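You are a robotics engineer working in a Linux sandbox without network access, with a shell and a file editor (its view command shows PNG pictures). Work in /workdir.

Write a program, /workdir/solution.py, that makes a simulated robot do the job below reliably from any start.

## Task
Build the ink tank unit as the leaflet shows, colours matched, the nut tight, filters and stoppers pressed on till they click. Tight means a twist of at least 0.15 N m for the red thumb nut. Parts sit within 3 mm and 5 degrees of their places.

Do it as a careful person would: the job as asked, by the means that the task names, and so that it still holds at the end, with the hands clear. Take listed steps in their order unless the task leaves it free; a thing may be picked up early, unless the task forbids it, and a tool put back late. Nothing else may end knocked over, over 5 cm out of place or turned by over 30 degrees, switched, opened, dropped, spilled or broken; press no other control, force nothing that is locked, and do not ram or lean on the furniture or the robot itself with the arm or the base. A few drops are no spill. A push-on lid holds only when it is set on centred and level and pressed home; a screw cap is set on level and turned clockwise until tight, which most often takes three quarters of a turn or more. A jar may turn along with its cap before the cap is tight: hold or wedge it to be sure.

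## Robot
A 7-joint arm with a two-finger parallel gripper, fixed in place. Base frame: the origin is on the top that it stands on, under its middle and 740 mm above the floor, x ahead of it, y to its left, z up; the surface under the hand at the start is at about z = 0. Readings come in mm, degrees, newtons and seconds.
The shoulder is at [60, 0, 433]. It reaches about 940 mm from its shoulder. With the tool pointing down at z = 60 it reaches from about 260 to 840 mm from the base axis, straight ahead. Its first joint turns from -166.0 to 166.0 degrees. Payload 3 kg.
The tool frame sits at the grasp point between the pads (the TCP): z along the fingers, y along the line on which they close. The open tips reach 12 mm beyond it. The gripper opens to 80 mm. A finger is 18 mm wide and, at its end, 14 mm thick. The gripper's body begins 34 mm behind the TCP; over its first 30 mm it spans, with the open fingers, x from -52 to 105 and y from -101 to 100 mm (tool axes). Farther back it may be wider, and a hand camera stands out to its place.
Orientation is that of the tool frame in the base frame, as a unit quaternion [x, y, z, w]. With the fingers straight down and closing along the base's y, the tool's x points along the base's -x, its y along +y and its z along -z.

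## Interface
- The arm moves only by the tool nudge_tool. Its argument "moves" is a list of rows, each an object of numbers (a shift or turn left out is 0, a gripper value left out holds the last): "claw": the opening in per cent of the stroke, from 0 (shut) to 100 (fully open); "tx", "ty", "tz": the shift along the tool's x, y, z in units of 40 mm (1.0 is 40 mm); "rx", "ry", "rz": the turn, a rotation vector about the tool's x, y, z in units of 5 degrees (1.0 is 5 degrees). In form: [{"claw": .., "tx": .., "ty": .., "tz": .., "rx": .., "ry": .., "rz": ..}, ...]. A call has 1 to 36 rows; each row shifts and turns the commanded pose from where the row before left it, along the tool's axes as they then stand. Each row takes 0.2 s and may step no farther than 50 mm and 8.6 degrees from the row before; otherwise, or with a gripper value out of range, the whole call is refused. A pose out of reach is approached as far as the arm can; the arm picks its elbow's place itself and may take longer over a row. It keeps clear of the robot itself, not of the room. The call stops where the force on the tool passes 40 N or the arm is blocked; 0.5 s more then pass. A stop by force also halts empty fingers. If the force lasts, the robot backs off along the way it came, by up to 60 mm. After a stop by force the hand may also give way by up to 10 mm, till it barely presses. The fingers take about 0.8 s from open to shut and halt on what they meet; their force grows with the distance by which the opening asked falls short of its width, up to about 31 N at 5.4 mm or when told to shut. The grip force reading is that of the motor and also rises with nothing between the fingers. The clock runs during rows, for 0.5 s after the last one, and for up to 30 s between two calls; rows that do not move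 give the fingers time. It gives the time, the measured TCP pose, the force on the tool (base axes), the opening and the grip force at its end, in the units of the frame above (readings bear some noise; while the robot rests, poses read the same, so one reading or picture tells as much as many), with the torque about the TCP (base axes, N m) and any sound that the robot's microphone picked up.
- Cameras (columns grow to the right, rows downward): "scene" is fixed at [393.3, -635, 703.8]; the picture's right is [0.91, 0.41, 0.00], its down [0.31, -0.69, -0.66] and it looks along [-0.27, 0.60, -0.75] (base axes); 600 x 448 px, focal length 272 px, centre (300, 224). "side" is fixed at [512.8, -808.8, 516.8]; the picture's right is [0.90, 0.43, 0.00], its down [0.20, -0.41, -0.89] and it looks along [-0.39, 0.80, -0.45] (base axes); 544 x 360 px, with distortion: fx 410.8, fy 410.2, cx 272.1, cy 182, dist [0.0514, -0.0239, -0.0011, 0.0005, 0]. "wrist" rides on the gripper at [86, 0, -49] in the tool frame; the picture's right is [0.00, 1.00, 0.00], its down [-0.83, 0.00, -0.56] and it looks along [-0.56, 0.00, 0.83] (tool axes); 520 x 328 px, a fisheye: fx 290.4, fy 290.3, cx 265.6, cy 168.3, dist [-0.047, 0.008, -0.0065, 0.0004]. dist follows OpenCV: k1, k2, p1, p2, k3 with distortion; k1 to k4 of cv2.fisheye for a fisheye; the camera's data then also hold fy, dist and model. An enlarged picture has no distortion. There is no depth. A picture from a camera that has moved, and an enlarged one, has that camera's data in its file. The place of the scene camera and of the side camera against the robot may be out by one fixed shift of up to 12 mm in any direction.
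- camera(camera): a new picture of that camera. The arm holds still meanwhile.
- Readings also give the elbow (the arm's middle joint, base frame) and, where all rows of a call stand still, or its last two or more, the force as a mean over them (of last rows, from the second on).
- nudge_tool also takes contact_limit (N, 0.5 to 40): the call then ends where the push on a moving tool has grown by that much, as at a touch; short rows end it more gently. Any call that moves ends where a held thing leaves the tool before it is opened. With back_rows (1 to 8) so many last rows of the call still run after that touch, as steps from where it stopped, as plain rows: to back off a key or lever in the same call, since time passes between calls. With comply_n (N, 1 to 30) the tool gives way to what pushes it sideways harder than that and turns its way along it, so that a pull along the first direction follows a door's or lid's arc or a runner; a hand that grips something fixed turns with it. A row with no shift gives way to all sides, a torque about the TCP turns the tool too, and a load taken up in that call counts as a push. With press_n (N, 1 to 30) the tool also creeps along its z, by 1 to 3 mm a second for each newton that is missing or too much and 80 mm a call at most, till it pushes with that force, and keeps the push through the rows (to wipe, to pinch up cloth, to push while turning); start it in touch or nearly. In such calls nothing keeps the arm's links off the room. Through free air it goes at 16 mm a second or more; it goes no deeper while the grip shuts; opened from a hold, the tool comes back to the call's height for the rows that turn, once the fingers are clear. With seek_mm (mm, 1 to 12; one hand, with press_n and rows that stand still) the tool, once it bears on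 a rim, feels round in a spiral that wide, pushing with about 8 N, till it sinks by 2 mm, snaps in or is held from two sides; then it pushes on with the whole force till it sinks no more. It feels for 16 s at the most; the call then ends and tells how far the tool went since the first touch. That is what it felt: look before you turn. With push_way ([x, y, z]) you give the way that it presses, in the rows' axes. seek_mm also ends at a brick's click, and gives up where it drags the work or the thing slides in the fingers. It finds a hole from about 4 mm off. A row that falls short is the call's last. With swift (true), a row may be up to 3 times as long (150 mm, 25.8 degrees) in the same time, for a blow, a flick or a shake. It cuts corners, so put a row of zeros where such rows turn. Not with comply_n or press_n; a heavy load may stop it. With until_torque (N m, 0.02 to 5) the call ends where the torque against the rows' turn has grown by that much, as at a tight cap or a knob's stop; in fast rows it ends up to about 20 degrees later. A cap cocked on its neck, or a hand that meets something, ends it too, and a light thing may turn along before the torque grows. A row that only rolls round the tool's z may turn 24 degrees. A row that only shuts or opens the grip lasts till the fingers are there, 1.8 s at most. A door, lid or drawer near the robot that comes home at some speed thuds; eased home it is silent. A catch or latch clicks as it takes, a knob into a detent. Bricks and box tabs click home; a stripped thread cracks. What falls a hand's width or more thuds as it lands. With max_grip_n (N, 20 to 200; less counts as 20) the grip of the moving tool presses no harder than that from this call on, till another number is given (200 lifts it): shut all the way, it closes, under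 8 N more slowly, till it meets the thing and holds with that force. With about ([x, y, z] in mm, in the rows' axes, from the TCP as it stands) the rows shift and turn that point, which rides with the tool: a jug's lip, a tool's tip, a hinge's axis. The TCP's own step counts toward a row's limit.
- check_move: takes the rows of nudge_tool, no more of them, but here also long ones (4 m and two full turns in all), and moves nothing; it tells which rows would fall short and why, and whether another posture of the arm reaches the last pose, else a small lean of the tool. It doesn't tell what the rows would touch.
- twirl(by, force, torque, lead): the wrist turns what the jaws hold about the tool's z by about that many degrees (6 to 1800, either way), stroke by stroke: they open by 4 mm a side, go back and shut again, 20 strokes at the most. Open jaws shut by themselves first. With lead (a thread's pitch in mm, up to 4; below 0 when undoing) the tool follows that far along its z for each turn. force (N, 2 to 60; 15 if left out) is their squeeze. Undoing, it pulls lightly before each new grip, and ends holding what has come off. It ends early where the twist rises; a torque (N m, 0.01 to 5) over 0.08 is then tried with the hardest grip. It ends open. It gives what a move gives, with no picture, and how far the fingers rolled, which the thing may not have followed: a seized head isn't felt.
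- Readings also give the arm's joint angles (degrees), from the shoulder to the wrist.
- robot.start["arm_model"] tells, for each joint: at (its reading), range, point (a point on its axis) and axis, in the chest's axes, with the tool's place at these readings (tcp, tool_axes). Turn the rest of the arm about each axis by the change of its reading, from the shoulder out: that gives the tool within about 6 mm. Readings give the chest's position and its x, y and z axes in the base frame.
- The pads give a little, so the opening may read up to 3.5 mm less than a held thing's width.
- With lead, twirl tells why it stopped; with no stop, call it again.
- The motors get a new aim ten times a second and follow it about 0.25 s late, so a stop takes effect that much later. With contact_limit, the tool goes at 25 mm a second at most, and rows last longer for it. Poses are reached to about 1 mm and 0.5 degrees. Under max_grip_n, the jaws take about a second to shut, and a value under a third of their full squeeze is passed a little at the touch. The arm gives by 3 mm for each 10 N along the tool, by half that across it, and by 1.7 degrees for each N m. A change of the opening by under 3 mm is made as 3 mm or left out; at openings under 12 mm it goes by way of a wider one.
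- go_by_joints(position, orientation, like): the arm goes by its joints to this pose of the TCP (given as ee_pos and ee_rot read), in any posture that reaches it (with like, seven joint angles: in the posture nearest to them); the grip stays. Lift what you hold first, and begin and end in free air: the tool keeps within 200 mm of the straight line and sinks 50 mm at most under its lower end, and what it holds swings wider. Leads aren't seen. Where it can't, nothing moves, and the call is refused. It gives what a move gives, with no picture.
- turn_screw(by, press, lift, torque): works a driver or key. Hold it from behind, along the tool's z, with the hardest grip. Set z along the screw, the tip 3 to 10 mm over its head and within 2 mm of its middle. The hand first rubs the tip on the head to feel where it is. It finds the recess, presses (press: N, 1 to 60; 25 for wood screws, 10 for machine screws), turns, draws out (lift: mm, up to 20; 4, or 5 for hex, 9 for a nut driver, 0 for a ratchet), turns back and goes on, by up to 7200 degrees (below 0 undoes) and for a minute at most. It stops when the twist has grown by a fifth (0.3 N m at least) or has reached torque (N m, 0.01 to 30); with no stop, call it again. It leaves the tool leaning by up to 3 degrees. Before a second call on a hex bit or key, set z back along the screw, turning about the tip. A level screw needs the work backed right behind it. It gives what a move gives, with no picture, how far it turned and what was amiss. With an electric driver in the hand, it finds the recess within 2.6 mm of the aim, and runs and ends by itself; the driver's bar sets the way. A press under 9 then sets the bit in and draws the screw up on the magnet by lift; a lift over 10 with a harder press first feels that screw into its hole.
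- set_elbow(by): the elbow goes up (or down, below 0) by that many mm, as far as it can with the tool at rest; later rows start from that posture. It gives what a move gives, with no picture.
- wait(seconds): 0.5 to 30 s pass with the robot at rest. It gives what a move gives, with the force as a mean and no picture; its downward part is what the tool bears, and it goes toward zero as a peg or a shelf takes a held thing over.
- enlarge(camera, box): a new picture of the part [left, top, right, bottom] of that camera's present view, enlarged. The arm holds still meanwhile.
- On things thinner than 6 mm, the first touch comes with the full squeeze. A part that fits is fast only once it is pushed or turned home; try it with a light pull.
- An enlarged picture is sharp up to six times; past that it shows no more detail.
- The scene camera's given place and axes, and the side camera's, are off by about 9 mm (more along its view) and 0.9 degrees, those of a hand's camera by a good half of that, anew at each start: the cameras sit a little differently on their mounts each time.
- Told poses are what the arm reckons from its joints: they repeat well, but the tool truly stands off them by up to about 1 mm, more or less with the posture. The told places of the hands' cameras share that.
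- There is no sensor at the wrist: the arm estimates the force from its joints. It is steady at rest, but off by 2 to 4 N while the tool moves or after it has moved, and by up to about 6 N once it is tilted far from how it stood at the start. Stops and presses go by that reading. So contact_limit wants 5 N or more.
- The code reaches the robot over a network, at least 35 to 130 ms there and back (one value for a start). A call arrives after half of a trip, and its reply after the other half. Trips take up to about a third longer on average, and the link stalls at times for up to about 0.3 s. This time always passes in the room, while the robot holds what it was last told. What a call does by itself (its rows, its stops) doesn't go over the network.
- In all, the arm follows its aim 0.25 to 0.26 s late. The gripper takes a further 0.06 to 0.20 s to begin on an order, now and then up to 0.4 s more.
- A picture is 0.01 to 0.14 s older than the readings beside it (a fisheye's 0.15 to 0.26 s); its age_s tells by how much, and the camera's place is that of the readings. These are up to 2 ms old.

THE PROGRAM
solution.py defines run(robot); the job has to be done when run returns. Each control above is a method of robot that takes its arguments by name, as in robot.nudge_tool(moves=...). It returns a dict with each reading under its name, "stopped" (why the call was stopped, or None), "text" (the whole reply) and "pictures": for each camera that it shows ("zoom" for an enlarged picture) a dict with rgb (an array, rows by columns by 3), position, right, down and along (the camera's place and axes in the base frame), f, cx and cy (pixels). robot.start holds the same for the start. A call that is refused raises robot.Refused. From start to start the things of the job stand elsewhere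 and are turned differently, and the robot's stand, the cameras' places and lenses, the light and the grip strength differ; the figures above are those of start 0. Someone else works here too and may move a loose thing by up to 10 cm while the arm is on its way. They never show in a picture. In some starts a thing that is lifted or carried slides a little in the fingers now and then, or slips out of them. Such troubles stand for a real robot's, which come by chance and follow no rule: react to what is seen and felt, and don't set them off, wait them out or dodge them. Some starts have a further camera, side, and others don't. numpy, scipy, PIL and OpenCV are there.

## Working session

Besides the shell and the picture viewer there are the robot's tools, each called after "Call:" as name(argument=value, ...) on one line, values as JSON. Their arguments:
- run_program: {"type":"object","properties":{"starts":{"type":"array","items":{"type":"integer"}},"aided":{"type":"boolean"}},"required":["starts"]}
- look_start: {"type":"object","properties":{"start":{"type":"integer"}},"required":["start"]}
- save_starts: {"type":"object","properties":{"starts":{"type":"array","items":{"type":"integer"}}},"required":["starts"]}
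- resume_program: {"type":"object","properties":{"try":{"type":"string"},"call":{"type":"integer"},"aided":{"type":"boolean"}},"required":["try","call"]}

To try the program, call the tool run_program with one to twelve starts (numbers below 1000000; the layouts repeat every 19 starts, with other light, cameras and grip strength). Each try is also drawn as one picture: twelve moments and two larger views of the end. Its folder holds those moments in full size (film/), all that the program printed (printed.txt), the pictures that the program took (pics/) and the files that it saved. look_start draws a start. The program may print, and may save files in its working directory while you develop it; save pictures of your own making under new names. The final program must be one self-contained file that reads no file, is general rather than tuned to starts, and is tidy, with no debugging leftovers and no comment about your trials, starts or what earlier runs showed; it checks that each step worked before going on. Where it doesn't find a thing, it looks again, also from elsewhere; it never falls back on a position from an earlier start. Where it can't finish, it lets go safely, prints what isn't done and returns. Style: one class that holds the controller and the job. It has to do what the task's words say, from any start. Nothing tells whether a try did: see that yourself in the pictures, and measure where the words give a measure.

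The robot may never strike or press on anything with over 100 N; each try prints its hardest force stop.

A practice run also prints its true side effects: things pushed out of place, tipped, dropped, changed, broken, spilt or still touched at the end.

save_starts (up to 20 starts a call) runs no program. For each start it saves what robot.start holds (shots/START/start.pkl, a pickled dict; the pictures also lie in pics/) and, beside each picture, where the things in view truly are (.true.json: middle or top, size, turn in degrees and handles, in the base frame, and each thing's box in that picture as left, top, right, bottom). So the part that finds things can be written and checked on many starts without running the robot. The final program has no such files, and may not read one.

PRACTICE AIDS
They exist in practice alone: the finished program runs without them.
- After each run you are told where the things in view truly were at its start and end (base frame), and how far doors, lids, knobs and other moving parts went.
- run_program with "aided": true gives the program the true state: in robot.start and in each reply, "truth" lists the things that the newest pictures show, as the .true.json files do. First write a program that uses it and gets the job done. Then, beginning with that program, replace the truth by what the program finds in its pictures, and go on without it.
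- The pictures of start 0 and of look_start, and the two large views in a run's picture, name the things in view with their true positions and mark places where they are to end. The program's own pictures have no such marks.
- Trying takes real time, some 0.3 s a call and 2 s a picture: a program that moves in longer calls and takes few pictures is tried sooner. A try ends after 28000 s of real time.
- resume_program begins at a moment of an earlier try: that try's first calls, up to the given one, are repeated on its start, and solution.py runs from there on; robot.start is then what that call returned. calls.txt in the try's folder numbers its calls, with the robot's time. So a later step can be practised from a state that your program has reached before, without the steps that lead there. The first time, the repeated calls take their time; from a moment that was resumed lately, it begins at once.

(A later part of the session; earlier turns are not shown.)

```bash
cd /workdir && cat src/c_motion.py src/d_look.py
```

```text
class InkUnitBuilder:
    """The controller (kinematics, planning, moves, sight) and the job."""

    def __init__(self, robot):
        self.robot = robot
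        names = [("holder", "holder", "magenta"), ("leaflet", "leaflet", None)]
        names += [(f"{colour} tank", "tank", colour) for colour in COLOURS] + [("thumb nut", "nut", "red")]
        names += [(f"{colour} {kind}", kind, colour) for kind in ("filter", "stopper") for colour in COLOURS]
        self.things = {name: SimpleNamespace(name=name, kind=kind, colour=colour, pose=None, grip=None, width=None,
                                             doubt=5.0, seated=False)
                       for name, kind, colour in names + [("clamp bar", "bar", None)]}
        self.holder, self.leaflet = self.things["holder"], self.things["leaflet"]
        self.table = [box((-3000, -3000, -500), (3000, 3000, 0))]
        self.wood, self.woodwork, self.known_ground = np.zeros((2 * CHART, 2 * CHART), np.uint8), [], None
        self.held = None
        self.note(robot.start)
        self.lens = robot.start["pictures"]["wrist"]
        self.camera = np.linalg.inv(self.tool) @ eye_of(self.lens)
        self.mount = np.zeros(6)
        model = robot.start["arm_model"]
        chest = np.array(robot.start["chest position"], float)
        self.zero, self.limits = np.array(model["at"]), np.array(model["range"])
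        self.pivots, self.axes = np.array(model["point"]) + chest, unit(model["axis"])
        self.zero_tool = pose(np.array(model["tcp"]) + chest)
        self.zero_tool[:3, :3] = Rotation.from_matrix(np.array(model["tool_axes"]).T).as_matrix()

    def note(self, reply):
        """Keeps the readings of a reply."""
        self.tool = pose(reply["ee_pos"])
        self.tool[:3, :3] = Rotation.from_quat(reply["ee_rot"]).as_matrix()
        self.joints = np.array(reply["joint angles"], float)
        self.force = np.array(reply["force"], float)
        self.gap = reply["finger_gap"]
        return reply

    # ------------------------------------------------------------------ kinematics

    def forward(self, joints):
        """Tool poses, joint pivots and joint axes for rows of joint angles."""
        moved = np.tile(np.eye(4), (len(joints), 1, 1))
        pivots, axes = [], []
        for angles, pivot, axis in zip((joints - self.zero).T, self.pivots, self.axes):
            pivots.append(moved[:, :3, :3] @ pivot + moved[:, :3, 3])
            axes.append(moved[:, :3, :3] @ axis)
            step = np.tile(np.eye(4), (len(joints), 1, 1))
            step[:, :3, :3] = turns(axis, angles)
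            step[:, :3, 3] = pivot - step[:, :3, :3] @ pivot
            moved = moved @ step
        return moved @ self.zero_tool, np.stack(pivots, 1), np.stack(axes, 1)

    def follow(self, goals, seeds):
        """Joint angles near the seeds for tool poses, and which of the poses they reach."""
        goals = np.array(goals)
        joints = np.array(np.broadcast_to(seeds, (len(goals), 7)), float)
        for _ in range(25):
            tools, pivots, axes = self.forward(joints)
            miss = np.hstack([(goals[:, :3, 3] - tools[:, :3, 3]) / 250,
                              np.radians(turn_of(goals @ np.linalg.inv(tools)))])
            if np.abs(miss).max() < 1e-4:
                break
            jacobian = np.concatenate([np.cross(axes, tools[:, None, :3, 3] - pivots) / 250, axes], 2)
            normal = jacobian.transpose(0, 2, 1) @ jacobian + 2e-4 * np.eye(6)
            step = np.degrees(jacobian @ np.linalg.solve(normal, miss[..., None]))[..., 0]
            joints += step / np.maximum(1, np.abs(step).max(axis=1, keepdims=True) / 15)
            joints = np.clip(joints, self.limits[:, 0] + 1, self.limits[:, 1] - 1)
        return joints, np.linalg.norm(miss, axis=1) < 0.003

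    def solutions(self, goals):
        """For each tool pose a row of postures that reach it, spread over the last joint's range, with costs."""
        shoulder, elbow, wrist, flange = self.pivots[[1, 3, 5, 6]]
        axes, moved = self.axes, (np.array(goals) @ np.linalg.inv(self.zero_tool))[:, None]
        roll = np.arange(self.limits[6, 0] + 8, self.limits[6, 1] - 7, 6.0) - self.zero[6]
        turn = moved[..., :3, :3] @ turns(axes[6], -roll)
        reach = turned(moved[..., :3, :3], flange) + moved[..., :3, 3] + turned(turn, wrist - flange) - shoulder
        fore, upper = wrist - elbow, shoulder - elbow
        cosine = (fore @ fore + upper @ upper - np.sum(reach * reach, -1)) / (2 * np.linalg.norm(fore) * np.linalg.norm(upper))
        folded = angle_about(axes[3], fore, upper)
        bend = folded - np.sign(folded) * np.degrees(np.arccos(np.where(np.abs(cosine) < 0.99, cosine, np.nan)))
        found = []
        for wrist_branch in (1, -1):
            twist, tilt = two_angles(axes[4], axes[5], -turned(np.swapaxes(turn, -1, -2), reach),
                                     turned(turns(axes[3], -bend), upper) - fore, wrist_branch)
            rest = turn @ turns(axes[5], -tilt) @ turns(axes[4], -twist) @ turns(axes[3], -bend)
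            for shoulder_branch in (1, -1):
                pan, lean = two_angles(axes[0], axes[1], axes[2], turned(rest, axes[2]), shoulder_branch)
                swivel = angle_about(axes[2], axes[1], turned(turns(axes[1], -lean) @ turns(axes[0], -pan) @ rest, axes[1]))
                found.append(np.stack([pan, lean, swivel, bend, twist, tilt, roll + 0 * pan], -1))
        middle = self.limits.mean(axis=1)
        joints = (np.concatenate(found, 1) + self.zero - middle + 180) % 360 - 180 + middle
        room = np.minimum(joints - self.limits[:, 0], self.limits[:, 1] - joints)
        costs = (np.sum(12 / np.maximum(room, 1), -1) + (joints[..., 2] / 45) ** 2 + (joints[..., 4] / 90) ** 2
                 + np.maximum(-joints[..., 1] - 20, 0) / 5)
        return joints, np.where((room.min(axis=-1) > 3.5) & (np.abs(joints[..., 2]) < 85), costs, np.inf)

    def postures(self, tools, boxes, rise=0.0):
        """The best posture at `rise` above each tool pose from which the arm can come down to it, and its cost."""
        low, costs = self.solutions(tools)
        high, high_costs = self.solutions(raised(tools, rise)) if rise else (low, costs)
        costs = np.maximum(costs, high_costs) + np.nan_to_num(np.abs(high - low).max(axis=-1), nan=np.inf) ** 2 / 900
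        row, some = np.nonzero(costs < np.minimum(costs.min(axis=1, keepdims=True) + 2.5, 1e3))
        gaps = np.minimum(self.arm_clearance(low[row, some], boxes), self.arm_clearance(high[row, some], boxes))
        total = np.full(costs.shape, np.inf)
        total[row, some] = np.where(gaps > 0, costs[row, some] + 10 / np.maximum(gaps, 1), np.inf)
        return high[np.arange(len(high)), total.argmin(axis=1)], total.min(axis=1)

    # ------------------------------------------------------------------ clearance

    @staticmethod
    def solids(kind, frame, pad=0.0):
        """The boxes that a thing of this kind fills."""
        if kind in TURNED:
            return [b for radius, foot, top, _, _ in TURNED[kind] for b in drum(radius, foot, top, frame, pad)]
        if kind == "bar":
            return [box(-np.array(BAR_HALF), BAR_HALF, frame, pad)]
        if kind == "tank":
            (x, y), top = TANK_HALF, TANK_HEIGHT + PORT_HEIGHT
            return [box((-x, -y, 0), (x, y, TANK_HEIGHT), frame, pad),
                    box((-3, PORT_Y["filter"] - 3, TANK_HEIGHT), (3, PORT_Y["filter"] + 3, top), frame, pad),
                    *drum(7.5, TANK_HEIGHT, top, frame @ pose((0, PORT_Y["stopper"], 0)), pad)]
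        if kind == "holder":
            return [box((-115, -45, 0), (115, 45, BAY_FLOOR), frame, pad),
                    box((-101, -28.5, 0), (101, 28.5, BAY_RIM), frame, pad),
                    box((-5, -5, 0), (5, 5, POST_TOP), frame, pad), box((-3, -3, 0), (3, 3, STUD_TOP), frame, pad)]
        slope = np.degrees(np.arctan2(LEAFLET_TOP, LEAFLET_RUN))
        half, length = LEAFLET_WIDTH / 2, np.hypot(LEAFLET_RUN, LEAFLET_TOP)
        return [box((-half, 0, -110), (half, length, 0), frame @ pose(turn=(slope, 0, 0)), pad + 6),
                box((-2000, LEAFLET_DEPTH - 20, -100), (2000, 1000, 2000), frame)]

    def obstacles(self, *ignored):
        """The boxes of the robot's stand, the trays' woodwork and all things but the ignored and the held one."""
        boxes = [*self.woodwork, box((-212, -142, 62), (147, 217, 102)), box((-100, -95, 100), (100, 95, 125)),
                 box((-220, 120, 100), (-120, 220, 1500)), *drum(125, 0, 62),
                 *drum(72, 100, 300, pose(self.pivots[0] * (1, 1, 0))),
                 *drum(95, 300, 490, pose(self.pivots[0] * (1, 1, 0)))]
        for thing in self.things.values():
            if thing.pose is not None and thing is not self.held and all(thing is not i for i in ignored):
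                boxes += self.solids(thing.kind, thing.pose, thing.doubt)
        return boxes

    @staticmethod
    def hand_boxes(opening, closed=None):
        """The hand's boxes, with a margin on all but the fingers, which may sweep to `closed`."""
        inner, outer = (opening if closed is None else closed) / 2, opening / 2
        boxes = [box((-19, -101, -60), (19, 101, -34), pad=2), box((-26, -101, -80), (26, 101, -48), pad=2),
                 box((-32, -104, -140), (32, 104, -66), pad=3), box((-52, -18, -76), (-20, 18, -42), pad=2),
                 box((-17, -16, -26), (17, 16, 1), pose((86, 0, -49), (0, -34, 0)), 4),
                 box((20, -8, -100), (90, 8, -66), pad=3), box((-48, -48, -262), (48, 48, -100), pad=6)]
        for side in (1, -1):
            boxes += [box((-8.7, side * inner, -6), (8.7, side * (outer + 14.2), FINGER_TIP)),
                      box((-9.5, side * (inner + 6), -14), (9.5, side * (outer + 19), -6)),
                      box((-10.5, side * (inner + 6), -34), (10.5, side * (outer + 26), -14))]
        return boxes

    def clearance(self, tools, boxes, opening, closed=None, load=(), most=25.0):
        """Least gap between the boxes and the hand with its load, for each tool pose."""
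        parts = self.hand_boxes(opening, closed) + list(load)
        frames = np.reshape(tools, (-1, 1, 4, 4)) @ np.array([part[0] for part in parts])
        return box_gaps(frames, np.array([part[1] for part in parts]), boxes, most)

    def arm_clearance(self, joints, boxes):
        """Least gap between the boxes and the forearm, which bulges to one side at the wrist, for each posture."""
        _, pivots, axes = self.forward(joints)
        frames = np.tile(np.eye(4), (len(joints), 1, 1, 1))
        frames[:, 0, :3, :3] = np.stack([np.cross(axes[:, 5], axes[:, 4]), axes[:, 5], axes[:, 4]], 2)
        frames[:, 0, :3, 3] = pivots[:, 5] + 38 * axes[:, 5] - 75 * axes[:, 4]
        return box_gaps(frames, np.array([(52.0, 94.0, 126.0)]), boxes + self.table, 25.0)

    def load(self):
        """The held thing's boxes in the tool's frame."""
        return self.solids(self.held.kind, self.held.grip, 1.0) if self.held else []

    # ------------------------------------------------------------------ moves

    def rows(self, goal, step=30.0, turn=6.0, start=None):
        """Rows that lead straight to the goal."""
        change = np.linalg.inv(self.tool if start is None else start) @ goal
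        shift, twist = change[:3, 3], turn_of(change)
        count = int(np.ceil(max(np.linalg.norm(shift) / step, np.linalg.norm(twist) / turn, 1e-6)))
        rows = []
        for done in range(count):
            local = pose(turn=twist * done / count)[:3, :3].T @ shift
            values = np.concatenate([local / 40, twist / 5]) / count
            rows.append(dict(zip(("tx", "ty", "tz", "rx", "ry", "rz"), values.tolist())))
        return rows

    def nudge(self, rows, **options):
        for first in range(0, len(rows), 36):
            reply = self.note(self.robot.nudge_tool(moves=rows[first:first + 36], **options))
            if reply["stopped"]:
                break
        return reply

    def line(self, goal, step=30.0, **options):
        return self.nudge(self.rows(goal, step), **options)

    def rest(self, seconds=0.5):
        return self.note(self.robot.wait(seconds=seconds))

    def set_opening(self, opening, **options):
        return self.nudge([{"claw": float(np.clip(opening / 0.8, 0, 100))}], **options)

    def go(self, joints):
        if not self.travel(joints):
            raise RuntimeError("the arm didn't get to where it was going")

    def path_gaps(self, stations, boxes):
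        """Gaps along straight joint moves through the stations."""
        path = []
        for first, second in zip(stations, stations[1:]):
            ends = self.forward(np.array([first, second]))[0][:, :3, 3]
            count = 3 + int(np.abs(second - first).max() / 6 + np.linalg.norm(ends[1] - ends[0]) / 20)
            path.append(np.linspace(first, second, count))
        path = np.vstack(path)
        return np.minimum(self.clearance(self.forward(path)[0], boxes, self.gap, load=self.load()),
                          self.arm_clearance(path, boxes))

    def route(self, joints):
        """Stations of a clear way by the joints from here to there, or None."""
        boxes = self.obstacles() + self.table
        ends = np.array([self.joints, joints])
        tools = self.forward(ends)[0]
        ways = [[]]
        for height in (150, 200, 260, 330, 400):
            lifts = [raised(tool, max(0.0, height - tool[2, 3])) for tool in tools]
            above, reached = self.follow(lifts, ends)
            for side in np.flatnonzero(~reached):
                lifts[side][:2, 3] = self.pivots[0, :2] + 450 * unit(lifts[side][:2, 3] - self.pivots[0, :2])
                above[side] = self.follow([lifts[side]], ends[side])[0][0]
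            between = np.array([0, -10, 0, 145, 0, 45, 0]) + above.mean(axis=0) * (1, 0, 0, 0, 0, 0, 1)
            between[0] += above[:, 2].mean()
            ways += [[above[0]], [above[1]], list(above), [above[0], between, above[1]]]
        best, best_gap = None, 0.0
        for way in ways:
            stations = [ends[0], *way, ends[1]]
            gaps = self.path_gaps(stations, boxes)
            count = np.arange(len(gaps))
            wanted = np.minimum(np.minimum(gaps[0] - 1 + 2 * count, gaps[-1] - 1 + 2 * count[::-1]), 25)
            if np.all(gaps >= wanted):
                return stations
            least = np.min(gaps - np.minimum(wanted, min(gaps[0], gaps[-1], 9) - 1.5))
            if least > best_gap:
                best, best_gap = stations, least
        return best

    def travel(self, joints):
        """Goes by the joints to a posture, round all known things. Tells whether it got there."""
        stations = self.route(joints)
        if stations is None:
            return False
        for first, second in zip(stations, stations[1:]):
            if np.abs(second - first).max() < 0.5:
                continue
            hops = 1 + int(np.abs(second - first)[:6].max() / 60)
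            for like in np.linspace(first, second, hops + 1)[1:]:
                goal = self.forward(like[None])[0][0]
                try:
                    reply = self.note(self.robot.go_by_joints(
                        position=goal[:3, 3].tolist(), like=like.tolist(),
                        orientation=Rotation.from_matrix(goal[:3, :3]).as_quat().tolist()))
                except self.robot.Refused:
                    return False
                if reply["stopped"]:
                    return False
        return True

    # ------------------------------------------------------------------ pictures

    def look(self, target, span):
        """An enlarged picture from the hand's camera that covers `span` round the target."""
        self.rest()
        lens, local = self.lens, carry(np.linalg.inv(self.tool @ self.camera), target)
        angle = np.arctan2(np.linalg.norm(local[:2]), local[2])
        radius = lens["f"] * angle * (1 + np.dot(lens["dist"], angle ** np.arange(2, 9, 2)))
        size = np.array(lens["rgb"].shape[1::-1])
        half = np.clip(lens["f"] * np.arctan2(span / 2, np.linalg.norm(local)), size[0] / 12, size[1] / 2)
        middle = np.clip((lens["cx"], lens["cy"]) + radius * unit(local[:2]), half, size - half)
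        window = [int(round(value)) for value in (*(middle - half), *(middle + half))]
        picture = self.robot.enlarge(camera="wrist", box=window)["pictures"]["zoom"]
        hand = [(self.tool @ frame, half + 1) for frame, half in self.hand_boxes(self.gap)[-6:]]
        logs = np.log(cv2.GaussianBlur(picture["rgb"].astype(np.float32), (0, 0), 0.8) + 12)
        return self.settle_eye(SimpleNamespace(logs=logs, blurred={}, told=eye_of(picture), tool=self.tool, hand=hand,
                                               f=picture["f"], centre=np.array((picture["cx"], picture["cy"])) - 0.5))

    def face(self, target, distance, slants, unlike=(), ignored=(), towards=None):
        """Takes the camera to a clear view of the target, at one of the slants from the vertical.

        It shuns the lines of sight of the views `unlike` and favours the heading `towards`. Tells whether it got there.
        """
        tools, eyes = [], []
        for yaw, (slant, aside) in product(range(0, 360, 20), slants):
            tool = hand_pose((0, 0, 0), yaw, CAMERA_SLANT - slant - aside)
            eye = tool @ self.camera @ pose(turn=(aside, 0, 0))
            tools.append(pose(target - carry(eye, (0, 0, distance))) @ tool)
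            eyes.append(target - distance * eye[:3, 2])
        tools, boxes = np.array(tools), self.obstacles()
        sights = unit(target - np.array(eyes))
        joints, costs = self.postures(tools, boxes)
        costs += np.abs(joints - self.joints) @ (2, 1, 1, 1, 1, 1, 0.5) / 100
        costs[self.clearance(tools, boxes + self.table, self.gap, load=self.load()) < 15] = np.inf
        around, screens = target + 10 * np.array([(0, 0, 0), (1, 0, 0), (-1, 0, 0), (0, 1, 0), (0, -1, 0)]), self.screens(*ignored)
        costs += [20 * hidden(eye, around, screens).mean() for eye in eyes]
        for view in unlike:
            apart = np.degrees(np.arccos(np.clip(sights @ unit(target - view.told[:3, 3]), -1, 1)))
            costs += np.maximum(45 - apart, 0) / 3
        if towards is not None:
            costs += 6 * (1 - unit(sights[:, :2]) @ unit(towards[:2]))
        return any(costs[index] < np.inf and self.travel(joints[index]) for index in np.argsort(costs)[:6])

    def screens(self, *ignored):
        """The boxes that may hide a thing from the camera."""
        boxes = self.obstacles(*ignored)[len(self.woodwork):]
        if all(thing is not self.held for thing in ignored):
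            boxes += [(self.tool @ frame, half) for frame, half in self.load()]
        return boxes
```

```bash
cd /workdir && cat src/e_sight.py
```

```text
    # ------------------------------------------------------------------ sight

    def settle_eye(self, view):
        """Places a view's camera by what is known of its mount."""
        origin = view.tool @ pose(self.camera[:3, 3])
        view.eye = origin @ pose(self.mount[:3], self.mount[3:]) @ np.linalg.inv(origin) @ view.told
        return view

    @staticmethod
    def middle(thing, frame=None):
        return carry(thing.pose if frame is None else frame, (0, 0, MIDDLE[thing.kind]))

    def riders(self, thing):
        """The parts that move with a thing: for the holder, all that sit in the unit."""
        return [part for part in self.things.values() if part.seated and thing is self.holder]

    def place(self, thing, frame, doubt=None):
        """Notes where a thing is, and how far out that may be."""
        for part in self.riders(thing):
            part.pose = frame @ np.linalg.inv(thing.pose) @ part.pose
        thing.pose, thing.doubt = frame, thing.doubt if doubt is None else doubt

    @staticmethod
    def seen_outline(view, members, frame, spacing, shift=(0, 0)):
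        """The part of some joined things' outline that lies in the picture and behind nothing."""
        found = []
        for thing, offset, screens in members:
            contour = outline(view, thing, frame @ offset, spacing)
            contour.pixels = contour.pixels + shift
            seen = in_picture(view, contour.pixels)
            seen[seen] = ~hidden(view.eye[:3, 3], contour.places[seen], screens + view.hand)
            found.append({key: value[seen] for key, value in vars(contour).items()})
        return SimpleNamespace(**{key: np.concatenate([part[key] for part in found]) for key in found[0]})

    def fit(self, thing, guess, views, search, spread=None, axes=None, slop=0.5, mount=None):
        """Fits a thing's outline to the edges in the views, starting up to `search` off.

        `spread` tells how far it may shift and turn from the guess along `axes`, and `slop` how far each picture
        may be off. With `mount`, a mean and an information matrix, the camera's mount is fitted as well.
        Gives the pose, the share of the outline that was found, the evidence for it and the new `mount`.
        """
        middle, grain = self.middle(thing, guess), GRAIN[thing.kind]
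        members = [(thing, np.eye(4), self.screens(thing))]
        members += [(part, np.linalg.inv(thing.pose) @ part.pose, self.screens(part)) for part in self.riders(thing)]
        axes = pose(middle) if axes is None else axes
        tilt = 20 if thing.kind in TURNED else 0.1 if thing.kind in ("holder", "leaflet") else 1
        spread = (20, 20, 0.5 if thing is self.holder else 4, tilt, tilt, 20) if spread is None else spread
        shown, scales, shifts = [], [], []
        for view in views:
            scale = view.f / np.linalg.norm(middle - view.eye[:3, 3])
            contour = self.seen_outline(view, members, guess, min(8 / scale, 1.2 * grain))
            if len(contour.tones) >= 12:
                steps = np.arange(-(2 * search // grain), 2 * search // grain + 1) * grain / 2
                grid = np.array(list(product(steps, steps)))
                agreement = contrasts(view, contour, grid * scale, max(1.2, grain / 2 * scale))
                shown.append(view)
                scales.append(scale)
                shifts.append(grid[np.argmax(agreement - 0.03 * np.linalg.norm(grid, axis=1) / max(search, 1))])
        state = np.concatenate([np.zeros(6), self.mount, np.ravel(shifts)])
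        mean, prior = np.zeros(len(state)), np.diag(np.concatenate([spread, np.ones(6), np.full(2 * len(shown), slop)]) ** -2.0)
        mean[6:12], prior[6:12, 6:12] = (self.mount, 1e12 * np.eye(6)) if mount is None else mount
        frame = guess
        for reach in grain * np.array((1.2, 1.0, 0.8, 0.6, 0.45, 0.3, 0.2, 0.2)):
            normal, pull, hits = prior.copy(), prior @ (mean - state), np.zeros(0)
            for index, (view, scale) in enumerate(zip(shown, scales)):
                own = slice(12 + 2 * index, 14 + 2 * index)
                contour = self.seen_outline(view, members, frame, min(6 / scale, 1.2 * grain), state[own] * scale)
                if not len(contour.tones):
                    continue
                misses, strengths = edges(view, contour, max(2.0, reach * scale))
                rays = contour.places - view.eye[:3, 3]
                depths = (rays @ view.eye[:3, 2])[:, None]
                sideways = contour.normals @ view.eye[:3, :2].T
                slopes = view.f / depths * (sideways - np.sum(sideways * rays, 1, keepdims=True) / depths * view.eye[:3, 2])
                rows = np.zeros((len(rays), len(state)))
                rows[:, 0:3] = slopes @ axes[:3, :3]
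                rows[:, 3:6] = np.radians(np.cross(contour.places - carry(axes, state[:3]), slopes) @ axes[:3, :3])
                rows[:, 6:9] = -slopes @ view.tool[:3, :3]
                rows[:, 9:12] = -np.radians(np.cross(rays, slopes) @ view.tool[:3, :3])
                rows[:, own] = contour.normals * scale
                weights = strengths / (1 + (misses / max(0.6, reach * scale / 3)) ** 2) / (1 + (0.3 * scale) ** 2)
                normal += rows.T @ (rows * weights[:, None])
                pull += rows.T @ (misses * weights)
                hits = np.append(hits, strengths * np.exp(-0.5 * (misses / max(0.8, 0.12 * grain * scale)) ** 2))
            state += np.linalg.solve(normal, pull)
            frame = axes @ pose(state[:3], state[3:6]) @ np.linalg.inv(axes) @ guess
            if mount is not None:
                self.mount = state[6:12].copy()
                shown = [self.settle_eye(view) for view in shown]
        share = hits.sum() / (len(hits) + 4) - 0.02 * np.sum((state[12:] / slop) ** 2) / max(2 * len(shown), 1)
        return SimpleNamespace(pose=frame, share=share, evidence=(share - 0.4) * np.sqrt(len(hits)), views=len(shown),
                               mount=(state[6:12], np.linalg.inv(np.linalg.inv(normal)[6:12, 6:12])))

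    @staticmethod
    def attitudes(kind, fallen):
        """The poses in which a thing may rest on the table, with its middle over the origin."""
        lying, step = (0, 90, 0), {"bar": 3, "leaflet": 3, "holder": 4, "tank": 15}.get(kind, 20)
        if kind == "nut":
            rests = [((0, 0, 0), 7.5, 1)] + [(lying, 12, 180)] * fallen
        elif kind in TURNED:
            rests = [(lying, 8, 360), ((0, 0, 0), MIDDLE[kind], 1), ((0, 180, 0), TURNED[kind][-1][2] - MIDDLE[kind], 1)]
        elif kind == "tank":
            sides = [((0, way, 0), TANK_HALF[0], 360) for way in (90, -90)] + [((way, 0, 0), TANK_HALF[1], 360) for way in (90, -90)]
            rests = [((0, 0, 0), MIDDLE[kind], 360)] + sides * fallen
        elif kind == "bar":
            rests = [((0, 0, 0), WOOD_TOP - 3, 180)]
        else:
            rests = [((0, 0, 0), MIDDLE[kind] - TRAY_FLOOR / 2, 360)]
        return [pose((0, 0, height + TRAY_FLOOR / 2), (0, 0, yaw)) @ pose(turn=turn) @ pose((0, 0, -MIDDLE[kind]))
                for turn, height, span in rests for yaw in range(0, span, step)]

    def guesses(self, thing, view, near, radius, fallen):
        """Poses within a radius of a place at which the thing's outline agrees with the view, each with how well."""
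        grain, screens, found = GRAIN[thing.kind], self.screens(thing) + view.hand, []
        eye, size = view.eye[:3, 3], np.array(view.logs.shape[1::-1])
        attitudes = self.attitudes(thing.kind, fallen)
        anchor = np.array(ANCHOR.get(thing.kind, (0, 0, MIDDLE[thing.kind])), float)
        height = carry(attitudes[0], anchor)[2]
        scale = view.f / np.linalg.norm(on_plane(view, view.centre, height) - eye)
        pixels = np.array(list(product(*(np.arange(2, end - 2, max(1.5, grain * scale)) for end in size))))
        logs = view.logs[pixels[:, 1].astype(int), pixels[:, 0].astype(int)]
        likely = toned(logs, thing.colour) > 0.15 if thing.colour in HUES else np.abs(chroma(logs)) < 0.3
        if thing.kind == "tank" and radius < 50:
            likely[:] = True
        if thing.colour not in HUES and thing.kind != "leaflet" and radius >= 50:
            span, sift, least = {"tank": (50, cv2.MORPH_GRADIENT, 0.3),
                                 "bar": (24, cv2.MORPH_TOPHAT, 0.2)}.get(thing.kind, (30, cv2.MORPH_BLACKHAT, 0.1))
            relief = cv2.morphologyEx(toned(view.logs, "white"), sift, np.ones((int(scale * span) | 1,) * 2, np.uint8))
            likely &= relief[pixels[:, 1].astype(int), pixels[:, 0].astype(int)] > least
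        spots = on_plane(view, pixels, height)
        likely &= np.linalg.norm(spots[:, :2] - near[:2], axis=1) < radius
        likely[likely] = ~hidden(eye, spots[likely], screens)
        pixels, spots = pixels[likely], spots[likely]
        cells = np.round((spots[:, :2] - near[:2]) / (60 * grain ** 0.3)) @ (1, 1000)
        for cell in set(cells):
            some, best = cells == cell, []
            for attitude in attitudes:
                placed = carry(attitude, anchor)
                frame = pose(on_plane(view, pixels[some].mean(axis=0), placed[2]) - placed) @ attitude
                contour = outline(view, thing, frame, 2 * grain)
                agreement = contrasts(view, contour, pixels[some] - pixels[some].mean(axis=0), max(1.2, 0.8 * grain * scale))
                top = np.argmax(agreement)
                best.append((agreement[top], pose(on_plane(view, pixels[some][top], placed[2]) - placed) @ attitude))
            found += sorted(best, key=lambda guess: -guess[0])[:12]
        return found

    def sightings(self, thing, views, near, radius, fallen=False, tries=9, slop=1.0):
        """Fits of a thing that is sought in the views within a radius of a place, the best first."""
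        guesses = [guess for view in views for guess in self.guesses(thing, view, near, radius, fallen)]
        tried, size = [], 8 * GRAIN[thing.kind]
        for _, guess in sorted(guesses, key=lambda guess: -guess[0]):
            beside = [other for other in tried if np.linalg.norm(self.middle(thing, guess) - self.middle(thing, other)) < size]
            alike = [np.linalg.norm(turn_of(np.linalg.inv(guess) @ other)) < 35 for other in beside]
            if len(tried) < tries and not any(alike) and (len(beside) < 3 or radius < 50):
                tried.append(guess)
        fits = [self.fit(thing, guess, views, 5 + 2 * slop, slop=slop) for guess in tried]
        if fits and thing.kind == "tank":
            best = max(fits, key=lambda fit: fit.evidence).pose
            fits += [self.fit(thing, frame, views, 3, slop=slop) for frame in spun(best, 180)]
        return sorted((fit for fit in fits if fit.views), key=lambda fit: -fit.evidence)

    def chart_wood(self, views):
        """Enters the rims, rings and pegs of the trays, as the views show them, among the obstacles."""
        origin = self.pivots[0, :2] + (CHART / 2 - CHART, -CHART)
        wood, clear = np.zeros((2, *self.wood.shape), bool)
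        for view in views:
            scale = view.f / np.linalg.norm(on_plane(view, view.centre, 0) - view.eye[:3, 3])
            colour = chroma(cv2.GaussianBlur(view.logs, (0, 0), 0.6 + 0.15 * scale)) * np.exp(-1j * np.radians(HUES["wood"]))
            mask = ((colour.real > 0.2) & (colour.real < 0.8) & (np.abs(colour.imag) < 0.3 * colour.real)).astype(np.uint8)
            brownish = np.float32((colour.real > 0.16) & (np.abs(colour.imag) < 0.45 * colour.real))
            window = (int(45 * scale) | 1,) * 2
            marks = 2 * mask
            marks[cv2.dilate(np.uint8(cv2.blur(brownish, window) > 0.7), np.ones(window, np.uint8)) > 0] = 1
            covers = [self.solids(thing.kind, thing.pose, thing.doubt + 0.5) for thing in self.things.values()
                      if thing.pose is not None and thing is not self.leaflet]
            for cover in view.hand + sum(covers, []):
                pixels, depths = project(view, corners([cover]))
                if depths.min() > 5:
                    cv2.fillConvexPoly(marks, cv2.convexHull(pixels.round().astype(np.int32)), 1)
            to_plane = (view.eye[:3, :3].T @ np.column_stack([np.eye(3, 2), (*origin, WOOD_TOP - 1) - view.eye[:3, 3]]))
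            to_pixels = np.array([(view.f, 0, view.centre[0]), (0, view.f, view.centre[1]), (0, 0, 1)]) @ to_plane
            marks = cv2.warpPerspective(marks, to_pixels, self.wood.shape, flags=cv2.INTER_NEAREST | cv2.WARP_INVERSE_MAP,
                                        borderValue=1)
            wood |= marks == 2
            clear |= cv2.erode(np.uint8(marks == 0), np.ones((3, 3), np.uint8), iterations=2 * int(scale < 2)) > 0
        self.wood[wood], self.wood[clear] = 1, 0
        self.woodwork = []
        solid_wood = cv2.morphologyEx(self.wood, cv2.MORPH_OPEN, np.ones((3, 3), np.uint8))
        for contour in cv2.findContours(solid_wood, cv2.RETR_LIST, cv2.CHAIN_APPROX_NONE)[0]:
            loop = cv2.approxPolyDP(contour, 1.2, True)[:, 0] + origin
            for start, end in zip(loop, np.roll(loop, 1, axis=0)):
                self.woodwork.append(box((0, -0.5, 0), (np.linalg.norm(end - start), 0.5, WOOD_TOP),
                                         pose((*start, 0), (0, 0, heading(end - start)))))
```

```bash
cd /workdir && cat src/f_find.py src/g_plan.py
```

```text
    # ------------------------------------------------------------------ finding things

    def go_high(self, azimuth):
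        """Takes the hand high over the table, close to the robot. Tells whether it got there."""
        joints, costs = self.postures((pose(turn=(0, 0, azimuth)) @ hand_pose((380, 0, 390), 0, 14))[None], self.obstacles())
        return costs[0] < np.inf and self.travel(joints[0])

    def mount_by_fingers(self):
        """What a picture of the fingers tells of the camera's mount."""
        self.set_opening(SIGHT_GAP)
        view = self.look(carry(self.tool, (0, 0, PAD_Z)), 100)
        self.set_opening(80)
        view.hand, fits = [], []
        unknown = np.zeros(6), np.diag(np.repeat((6, 0.6), 3) ** -2.0)
        for depth in range(-16, 17, 4):
            self.mount = np.append(depth * unit(self.camera[:3, 3]), np.zeros(3))
            fits.append(self.fit(SimpleNamespace(kind="fingers", colour=None), view.tool, [self.settle_eye(view)], 14,
                                 spread=(0.2, 0.1, 0.3, 0.1, 0.1, 0.1), axes=view.tool, slop=0.1, mount=unknown))
        best = max(fits, key=lambda fit: fit.share)
        mount = best.mount if best.share > SEEN else unknown
        self.mount = mount[0]
        return mount

    def get_bearings(self):
        """Finds the holder and the leaflet, and learns from close looks at the holder how the camera is mounted."""
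        holder, first, views, mount = self.holder, heading(self.tool[:3, 3]), [], None
        for azimuth in [first] + sorted(range(-140, 141, 35), key=lambda angle: abs(angle) + 0.5 * abs(angle - first)):
            if not self.go_high(azimuth):
                continue
            mount = mount or self.mount_by_fingers()
            views.append(self.look(carry(self.tool @ self.camera, (0, 0, 500)), 2000))
            if holder.pose is None:
                self.take_best(holder, self.sightings(holder, views[-1:], np.zeros(3), 1000, tries=3))
            if holder.pose is not None and len(views) > 2:
                self.take_best(self.leaflet, self.sightings(self.leaflet, views, self.middle(holder), 350, tries=4))
            if self.leaflet.pose is not None:
                break
        else:
            raise RuntimeError("I don't find the holder and the leaflet")
        views = []
        for distance, slant in ((330, 20), (300, 34), (300, 34), (260, 44), (240, 24)):
            if self.face(self.middle(holder), distance, [(slant, 0)], views, [holder], holder.pose[:3, 1]):
                views.append(self.look(self.middle(holder), 270))
                level = raised(holder.pose, TABLE - holder.pose[2, 3])
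                fit = self.fit(holder, level, views, 8, slop=0.5, mount=mount)
                if fit.share > SEEN:
                    self.place(holder, fit.pose, 0.5)
                else:
                    self.mount = mount[0]
                    views = [self.settle_eye(view) for view in views[:-1]]

    def take_best(self, thing, fits):
        """Notes the best of the fits as the thing's rough place, if it is good enough."""
        if fits and fits[0].share > SEEN:
            self.place(thing, fits[0].pose, 4.0)

    def sweep(self, spots, towards=None):
        """Pictures from above of wide patches of the table."""
        return [self.look(spot, 430) for spot in spots if self.face(spot, 430, [(20, 0), (5, 0)], towards=towards)]

    def sweep_table(self, towards=None):
        patches = ((-400, -170), (-400, 90), (-130, 130), (-130, -170), (130, -170), (130, 130), (400, 90), (400, -170))
        return self.sweep(carry(self.holder.pose, [(x, y, 10) for x, y in patches]), towards)

    def survey(self):
        """Finds roughly where all the parts lie, and what ground they lie on."""
        views = self.sweep_table()
        for thing in self.things.values():
            if thing.pose is None:
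                self.take_best(thing, self.sightings(thing, views, self.middle(self.holder), 750))
        self.chart_wood(views)
        places = [self.middle(thing) for thing in self.things.values() if thing.pose is not None]
        places += list(carry(self.leaflet.pose, [(side * LEAFLET_WIDTH / 2, 0, 0) for side in (-1, 1)]))
        self.known_ground = cv2.convexHull(np.array(places, np.float32)[:, :2].copy())
        for thing in self.things.values():
            if thing.pose is None:
                self.locate(thing)

    def rested(self, thing, frame):
        """A fitted pose, set down on the floor that it nearly touches; a turned part's y axis is made level."""
        middle, least = self.middle(thing, frame), {"bar": 0.025, "tank": 0.05}.get(thing.kind, 0.1)
        if thing.kind in TURNED:
            slope = np.degrees(np.arccos(np.clip(frame[2, 2], -1, 1)))
            frame = pose(middle, (0, 0, heading(frame[:3, 2]))) @ pose(turn=(0, slope, 0)) @ pose((0, 0, -MIDDLE[thing.kind]))
        frame = swung(frame, frame[:3, :3] @ np.where(np.abs(frame[2, :3]) > least, frame[2, :3], 0), (0, 0, 1), middle)
        lowest = corners(self.solids(thing.kind, frame))[:, 2].min()
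        floor = TABLE if lowest < 2.8 else TRAY_FLOOR
        return raised(frame, floor - lowest) if lowest < TRAY_FLOOR + 2.5 else frame

    def settled(self, thing, frame, views, search=3):
        """Fits a thing anew as it rests, free only to shift and turn on the floor."""
        return self.fit(thing, self.rested(thing, frame), views, search, spread=(5, 5, 0.02, 0.02, 0.02, 10))

    def examine(self, thing, near):
        """Looks closely, from two sides, for a thing near a place. Tells whether it is there."""
        (distance, span), views = CLOSE_UP[thing.kind], []
        for _ in range(3):
            if not self.face(near, distance, [(34, 0), (14, 20), (20, 0)], views, [thing]):
                break
            views.append(self.look(near, span))
            if len(views) > 1:
                fits = self.sightings(thing, views, near, 60 if thing is self.holder else 25, fallen=True, slop=0.6)
                if fits and fits[0].share > SEEN and fits[0].views > 1:
                    self.place(thing, self.settled(thing, fits[0].pose, views).pose, 0.5)
                    self.chart_wood(views)
                    return True
                if not fits or fits[0].share < SEEN - 0.15:
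                    break
        return False

    def locate(self, thing):
        """Finds a thing exactly: where it was last seen, else round about, else anywhere on the table."""
        last = self.middle(self.holder if thing.pose is None else thing)
        if thing.pose is not None and self.examine(thing, last):
            return
        ground, empty = np.array((*last[:2], 10)), []
        for wide, towards in ((False, 0), (False, 120), (True, 240), (True, 0), (True, 120)):
            towards = pose(turn=(0, 0, towards))[:3, 0]
            views = self.sweep_table(towards) if wide else self.sweep([ground], towards)
            for fit in self.sightings(thing, views, ground, 1000, fallen=True, tries=15):
                spot = self.middle(thing, fit.pose)
                if fit.share > SEEN - 0.1 and sum(np.linalg.norm(spot - other) < 20 for other in empty) <= wide:
                    self.place(thing, fit.pose, 5.0)
                    if self.examine(thing, spot):
                        return
                    empty.append(spot)
        raise RuntimeError(f"I don't find the {thing.name}")

    def watch_tanks(self, near):
        """Follows up any loose tank near a place that no longer stands where it stood."""
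        loose = [thing for thing in self.things.values() if thing.kind == "tank" and not thing.seated
                 and thing.pose is not None and 1 < np.linalg.norm(self.middle(thing) - near) < 280]
        view = self.look(near, 2000) if loose else None
        for thing in loose:
            fit = self.fit(thing, thing.pose, [view], 5, slop=1.0)
            if fit.views and fit.evidence < -0.5:
                self.locate(thing)

    # ------------------------------------------------------------------ planning

    def ways_down(self, tools, boxes, opening, rise, closed=None, load=()):
        """For tool poses that are come at from `rise` above: the joints up there, and a cost (inf: barred)."""
        joints, costs = np.zeros((len(tools), 7)), np.full(len(tools), np.inf)
        gaps = np.where(self.clearance(tools, self.table, opening, closed, most=1.0) > 0, 8.0, 0.0)
        for lift in [height for height in (0, 4, 10, 20, 40, 70) if height < rise] + [rise]:
            free = gaps > 0
            gaps[free] = np.minimum(gaps[free], self.clearance(
                raised(tools[free], lift), boxes, opening, None if lift else closed, load, most=8.0))
        free = np.flatnonzero(gaps > 0)
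        if len(free):
            joints[free], costs[free] = self.postures(tools[free], boxes, rise)
            costs[free] += 6 / (gaps[free] + 1)
        return joints, costs

    @staticmethod
    def holds(kind, frame):
        """How the pads may close on a part: the direction, its width that way, the places between them, a cost."""
        along = [(0, 0, height) for height in GRIP_AT[kind]]
        if kind == "tank":
            return [(frame[:3, 1], 2 * TANK_HALF[1], along, 0), (frame[:3, 0], 2 * TANK_HALF[0], along, 0)]
        if kind == "bar":
            return [(frame[:3, 1], 2 * BAR_HALF[1], along, 0), (frame[:3, 2], 2 * BAR_HALF[2], along, 0)]
        width, length = 2 * max(part[0] for part in TURNED[kind]), TURNED[kind][-1][2]
        if abs(frame[2, 2]) > 0.8:
            return [(turn[:3, 1], width, along, 0) for turn in spun(frame, 15)[:12]]
        return [(frame[:3, 1], width, along, 0), (frame[:3, 2], length, [(0, y, length / 2) for y in (0, -4, 4)], 3)]

    def grasps(self, kind, frame):
        """Ways to take a part at a pose: the tool's pose, the part's pose in the shut hand, widths and a cost."""
        floor = np.clip(corners(self.solids(kind, frame))[:, 2].min(), TABLE, TRAY_FLOOR)
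        skews = list(product((0, -18, 18), (0, -10, 10))) if kind in TURNED and abs(frame[2, 2]) <= 0.8 else [(0, 0)]
        skews += [(0, roll) for roll in (-20, -10, 10, 20) if kind == "bar"]
        found = []
        for normal, width, places, penalty in self.holds(kind, frame):
            if abs(normal[2]) > 0.4:
                continue
            for (rank, place), side, pitch, (skew, roll) in product(enumerate(places), (90, -90), PITCHES, skews):
                if skew and roll:
                    continue
                place = carry(frame, place)
                tool = hand_pose((0, 0, 0), heading(normal) + side + skew, pitch, roll)
                tool[:3, 3] = place - PAD_Z * tool[:3, 2]
                opening = width + SLACK + 0.2 * abs(skew)
                lowest = carry(tool, corners(self.hand_boxes(opening)[-6:]))[:, 2].min()
                rise = max(0.0, floor + 1.0 - lowest)
                tool = raised(tool, rise)
                squared = swung(frame, normal, tool[:3, 1] * np.sign(tool[:3, 1] @ normal), place)
                cost = penalty + 0.3 * rank + abs(pitch) / 25 + abs(skew) / 5 + abs(roll) / 3 + rise / 4
                found.append(SimpleNamespace(tool=tool, grip=np.linalg.inv(tool) @ squared, width=width, opening=opening, cost=cost))
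        return found

    def takes(self, thing, wanted=lambda grip: True):
        """The grasps that the arm can make, cheapest first; `wanted` picks among the part's poses in the hand."""
        grasps = [grasp for grasp in self.grasps(thing.kind, thing.pose) if wanted(grasp.grip)]
        boxes, own = self.obstacles(thing), self.solids(thing.kind, thing.pose)
        for opening, width in {(grasp.opening, grasp.width) for grasp in grasps}:
            alike = [grasp for grasp in grasps if (grasp.opening, grasp.width) == (opening, width)]
            tools = np.array([grasp.tool for grasp in alike])
            joints, costs = self.ways_down(tools, boxes, opening, APPROACH, closed=width)
            costs[self.clearance(tools, own, opening, most=2.0) < 1] = np.inf
            for grasp, above, cost in zip(alike, joints, costs):
                grasp.joints, grasp.cost = above, grasp.cost + cost
        return sorted((grasp for grasp in grasps if grasp.cost < np.inf), key=lambda grasp: grasp.cost)

    def seat(self, thing):
        """The pose that a part has in the finished unit."""
        top = BAY_FLOOR + TANK_HEIGHT
        if thing.kind in PORT_Y:
            sunk = TANK_HEIGHT + PORT_HEIGHT - ENTRY[thing.kind]
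            return self.things[f"{thing.colour} tank"].pose @ pose((0, PORT_Y[thing.kind], sunk))
        return self.holder.pose @ pose({"tank": (BAY_X.get(thing.colour, 0), 0, BAY_FLOOR),
                                        "bar": (0, 0, top + BAR_HALF[2]),
                                        "nut": (0, 0, top + 2 * BAR_HALF[2])}[thing.kind])

    @staticmethod
    def fit_grip(kind, grip):
        """Whether a part that lies so in the hand can be set into the unit."""
        lean = np.degrees(np.arccos(np.clip(-grip[2, 2], -1, 1)))
        if kind in ("tank", "bar"):
            return abs(grip[1, 1]) > 0.99 and lean < (48 if kind == "tank" else 25)
        return abs(grip[1, 2]) < 0.1 and lean < (3 if kind == "nut" else 54)

    def setting(self, thing, grip, width):
        """The cheapest way to set a part, held so, into the unit.

        It gives the part's turn on its seat, how far short of the seat the hand has to stop, the joints above and a cost.
        """
        spins = spun(np.eye(4), {"tank": 360, "bar": 180, "nut": 20}.get(thing.kind, 10))
        tools, options = self.seat(thing) @ spins @ np.linalg.inv(grip), []
        for short in (0.0, 3.5) if thing.kind in PORT_Y else (0.0,):
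            joints, costs = self.ways_down(raised(tools, short), self.obstacles(thing), width + RELEASE,
                                           HOVER[thing.kind] - short, closed=width - 2)
            if thing.kind == "nut":
                costs += np.abs(joints[:, 6] - self.limits[6].mean() + 70) / 20
            best = np.argmin(costs)
            options.append(SimpleNamespace(spin=spins[best], short=short, joints=joints[best], cost=costs[best] + 2 * short))
            if options[0].cost < 12:
                break
        return min(options, key=lambda option: option.cost)

    def direct_take(self, thing):
        """The best grasp with which the part can go straight into the unit, or None."""
        best, least, floor = None, np.inf, np.inf
        for take in self.takes(thing, lambda grip: self.fit_grip(thing.kind, grip))[:30]:
            if take.cost + min(floor, 8) - 2 < least:
                cost = self.setting(thing, take.grip, take.width).cost
                floor = min(floor, cost)
                if take.cost + cost < least:
                    best, least = take, take.cost + cost
        return best

    def free_spots(self, thing):
        """Clear places on the table or in a tray, between the things that were found there."""
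        radius = {"bar": 105, "tank": 50}.get(thing.kind, 32)
        spots = np.array([spot for spot in carry(self.holder.pose, list(product(range(-520, 521, 40), range(-280, 281, 40), [0])))
                          if cv2.pointPolygonTest(self.known_ground, (spot[0], spot[1]), True) > 25])
        frames = np.array([[pose(spot + (0, 0, 61))] for spot in spots])
        gaps = box_gaps(frames, np.array([(radius, radius, 60.0)]), self.obstacles(thing), most=50.0)
        chosen = []
        for index in np.argsort(np.linalg.norm(spots - self.middle(thing), axis=1) / 20 - gaps):
            if gaps[index] > -70 * (thing.kind == "bar") and all(np.linalg.norm(spots[index] - spot) > 70 for spot in chosen):
                chosen.append(spots[index])
        return chosen[:12]

    def resting_poses(self, thing, attitude):
        """Poses on clear places for a part, with costs: low where it could be taken straight into the unit.

        They show it as it is best taken, or else at the attitude in which it lay before.
        """
        def spread(frame):
            frame = pose(-self.middle(thing, frame)) @ frame
            frame = raised(frame, TABLE - corners(self.solids(thing.kind, frame))[:, 2].min())
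            return np.array([turn @ frame for spot in spots for turn in spun(pose((*spot[:2], 0)), 30)]).reshape(-1, 4, 4)

        spots = self.free_spots(thing)
        goals, spare = spread(pose(turn=(0, 90 * (thing.kind in PORT_Y), 0))), spread(attitude)
        costs = np.full(len(goals), 30.0)
        grasps = [grasp for goal in goals[:1] for grasp in self.grasps(thing.kind, goal) if self.fit_grip(thing.kind, grasp.grip)]
        for grasp in sorted(grasps, key=lambda grasp: grasp.cost):
            if self.setting(thing, grasp.grip, grasp.width).cost < np.inf:
                tools = goals @ np.linalg.inv(goals[0]) @ grasp.tool
                costs = np.minimum(costs, self.ways_down(tools, self.obstacles(thing), grasp.opening, APPROACH)[1])
                break
        goals, costs = np.concatenate([goals, spare]), np.concatenate([costs, np.full(len(spare), 40.0)])
        return goals, costs + np.linalg.norm(goals[:, :2, 3] - self.middle(thing)[:2], axis=1) / 150

    def laying(self, thing, grip, width, rests):
        """The cheapest way to lay a part, held so, at one of the resting poses: its pose, the joints above, a cost."""
        options, load = [], self.solids(thing.kind, grip, 3.0)
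        for limit, tilt in product((25, 50), (0, 16, -16)):
            goals, costs = (column[rests[1] < limit] for column in rests)
            tools = goals @ np.linalg.inv(grip) @ pose(turn=(0, tilt, 0))
            upright = tools[:, 2, 2] < -0.6
            tools, costs = tools[upright], costs[upright] + abs(tilt) / 4
            tools[:, 2, 3] = TABLE + 0.5 - (tools[:, 2, :3] @ corners(self.solids(thing.kind, grip)).T).min(axis=1)
            joints, extra = self.ways_down(tools, self.obstacles(thing), width + SLACK, APPROACH, load=load)
            options += [SimpleNamespace(goal=tool @ grip, joints=above, cost=cost)
                        for tool, above, cost in zip(tools, joints, costs + extra) if cost < np.inf]
            if options:
                return min(options, key=lambda option: option.cost)
        return None

    def roundabout_take(self, thing):
        """A grasp with which the part can be laid down again where it is better to take."""
        rests, best, least = self.resting_poses(thing, thing.pose), None, np.inf
        for take in self.takes(thing)[:60]:
            laying = self.laying(thing, take.grip, take.width, rests)
            if laying and take.cost + laying.cost < least:
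                best, least = take, take.cost + laying.cost
                if laying.cost < 25:
                    break
        if best is None:
            raise RuntimeError(f"I find no way to take the {thing.name}")
        return best

    def way_up(self):
        """Shifts that take the held part up from where it lay, round anything that overhangs it."""
        boxes, load = self.screens(self.held), self.load()
        least = min(self.clearance(self.tool, boxes, self.gap, load=load)[0] - 0.5, 2.0)
        for far, angle in [(0, 0)] + list(product((25, 50, 75, 110), range(0, 360, 30))):
            aside = pose(turn=(0, 0, angle))[:3, 0] * far + (0, 0, 16)
            shifts = np.vstack([np.linspace((0, 0, 16), aside, 8), np.linspace(aside, aside + (0, 0, 110), 12)])
            tools = np.array([pose(shift) for shift in shifts]) @ self.tool
            if self.clearance(tools, boxes, self.gap, load=load).min() > least and self.follow(tools[[7, 10]], self.joints)[1].all():
                return [(0, 0, 16), aside, aside + (0, 0, APPROACH - 16)] if far else [(0, 0, APPROACH)]
        return [(0, 0, 16)]
```

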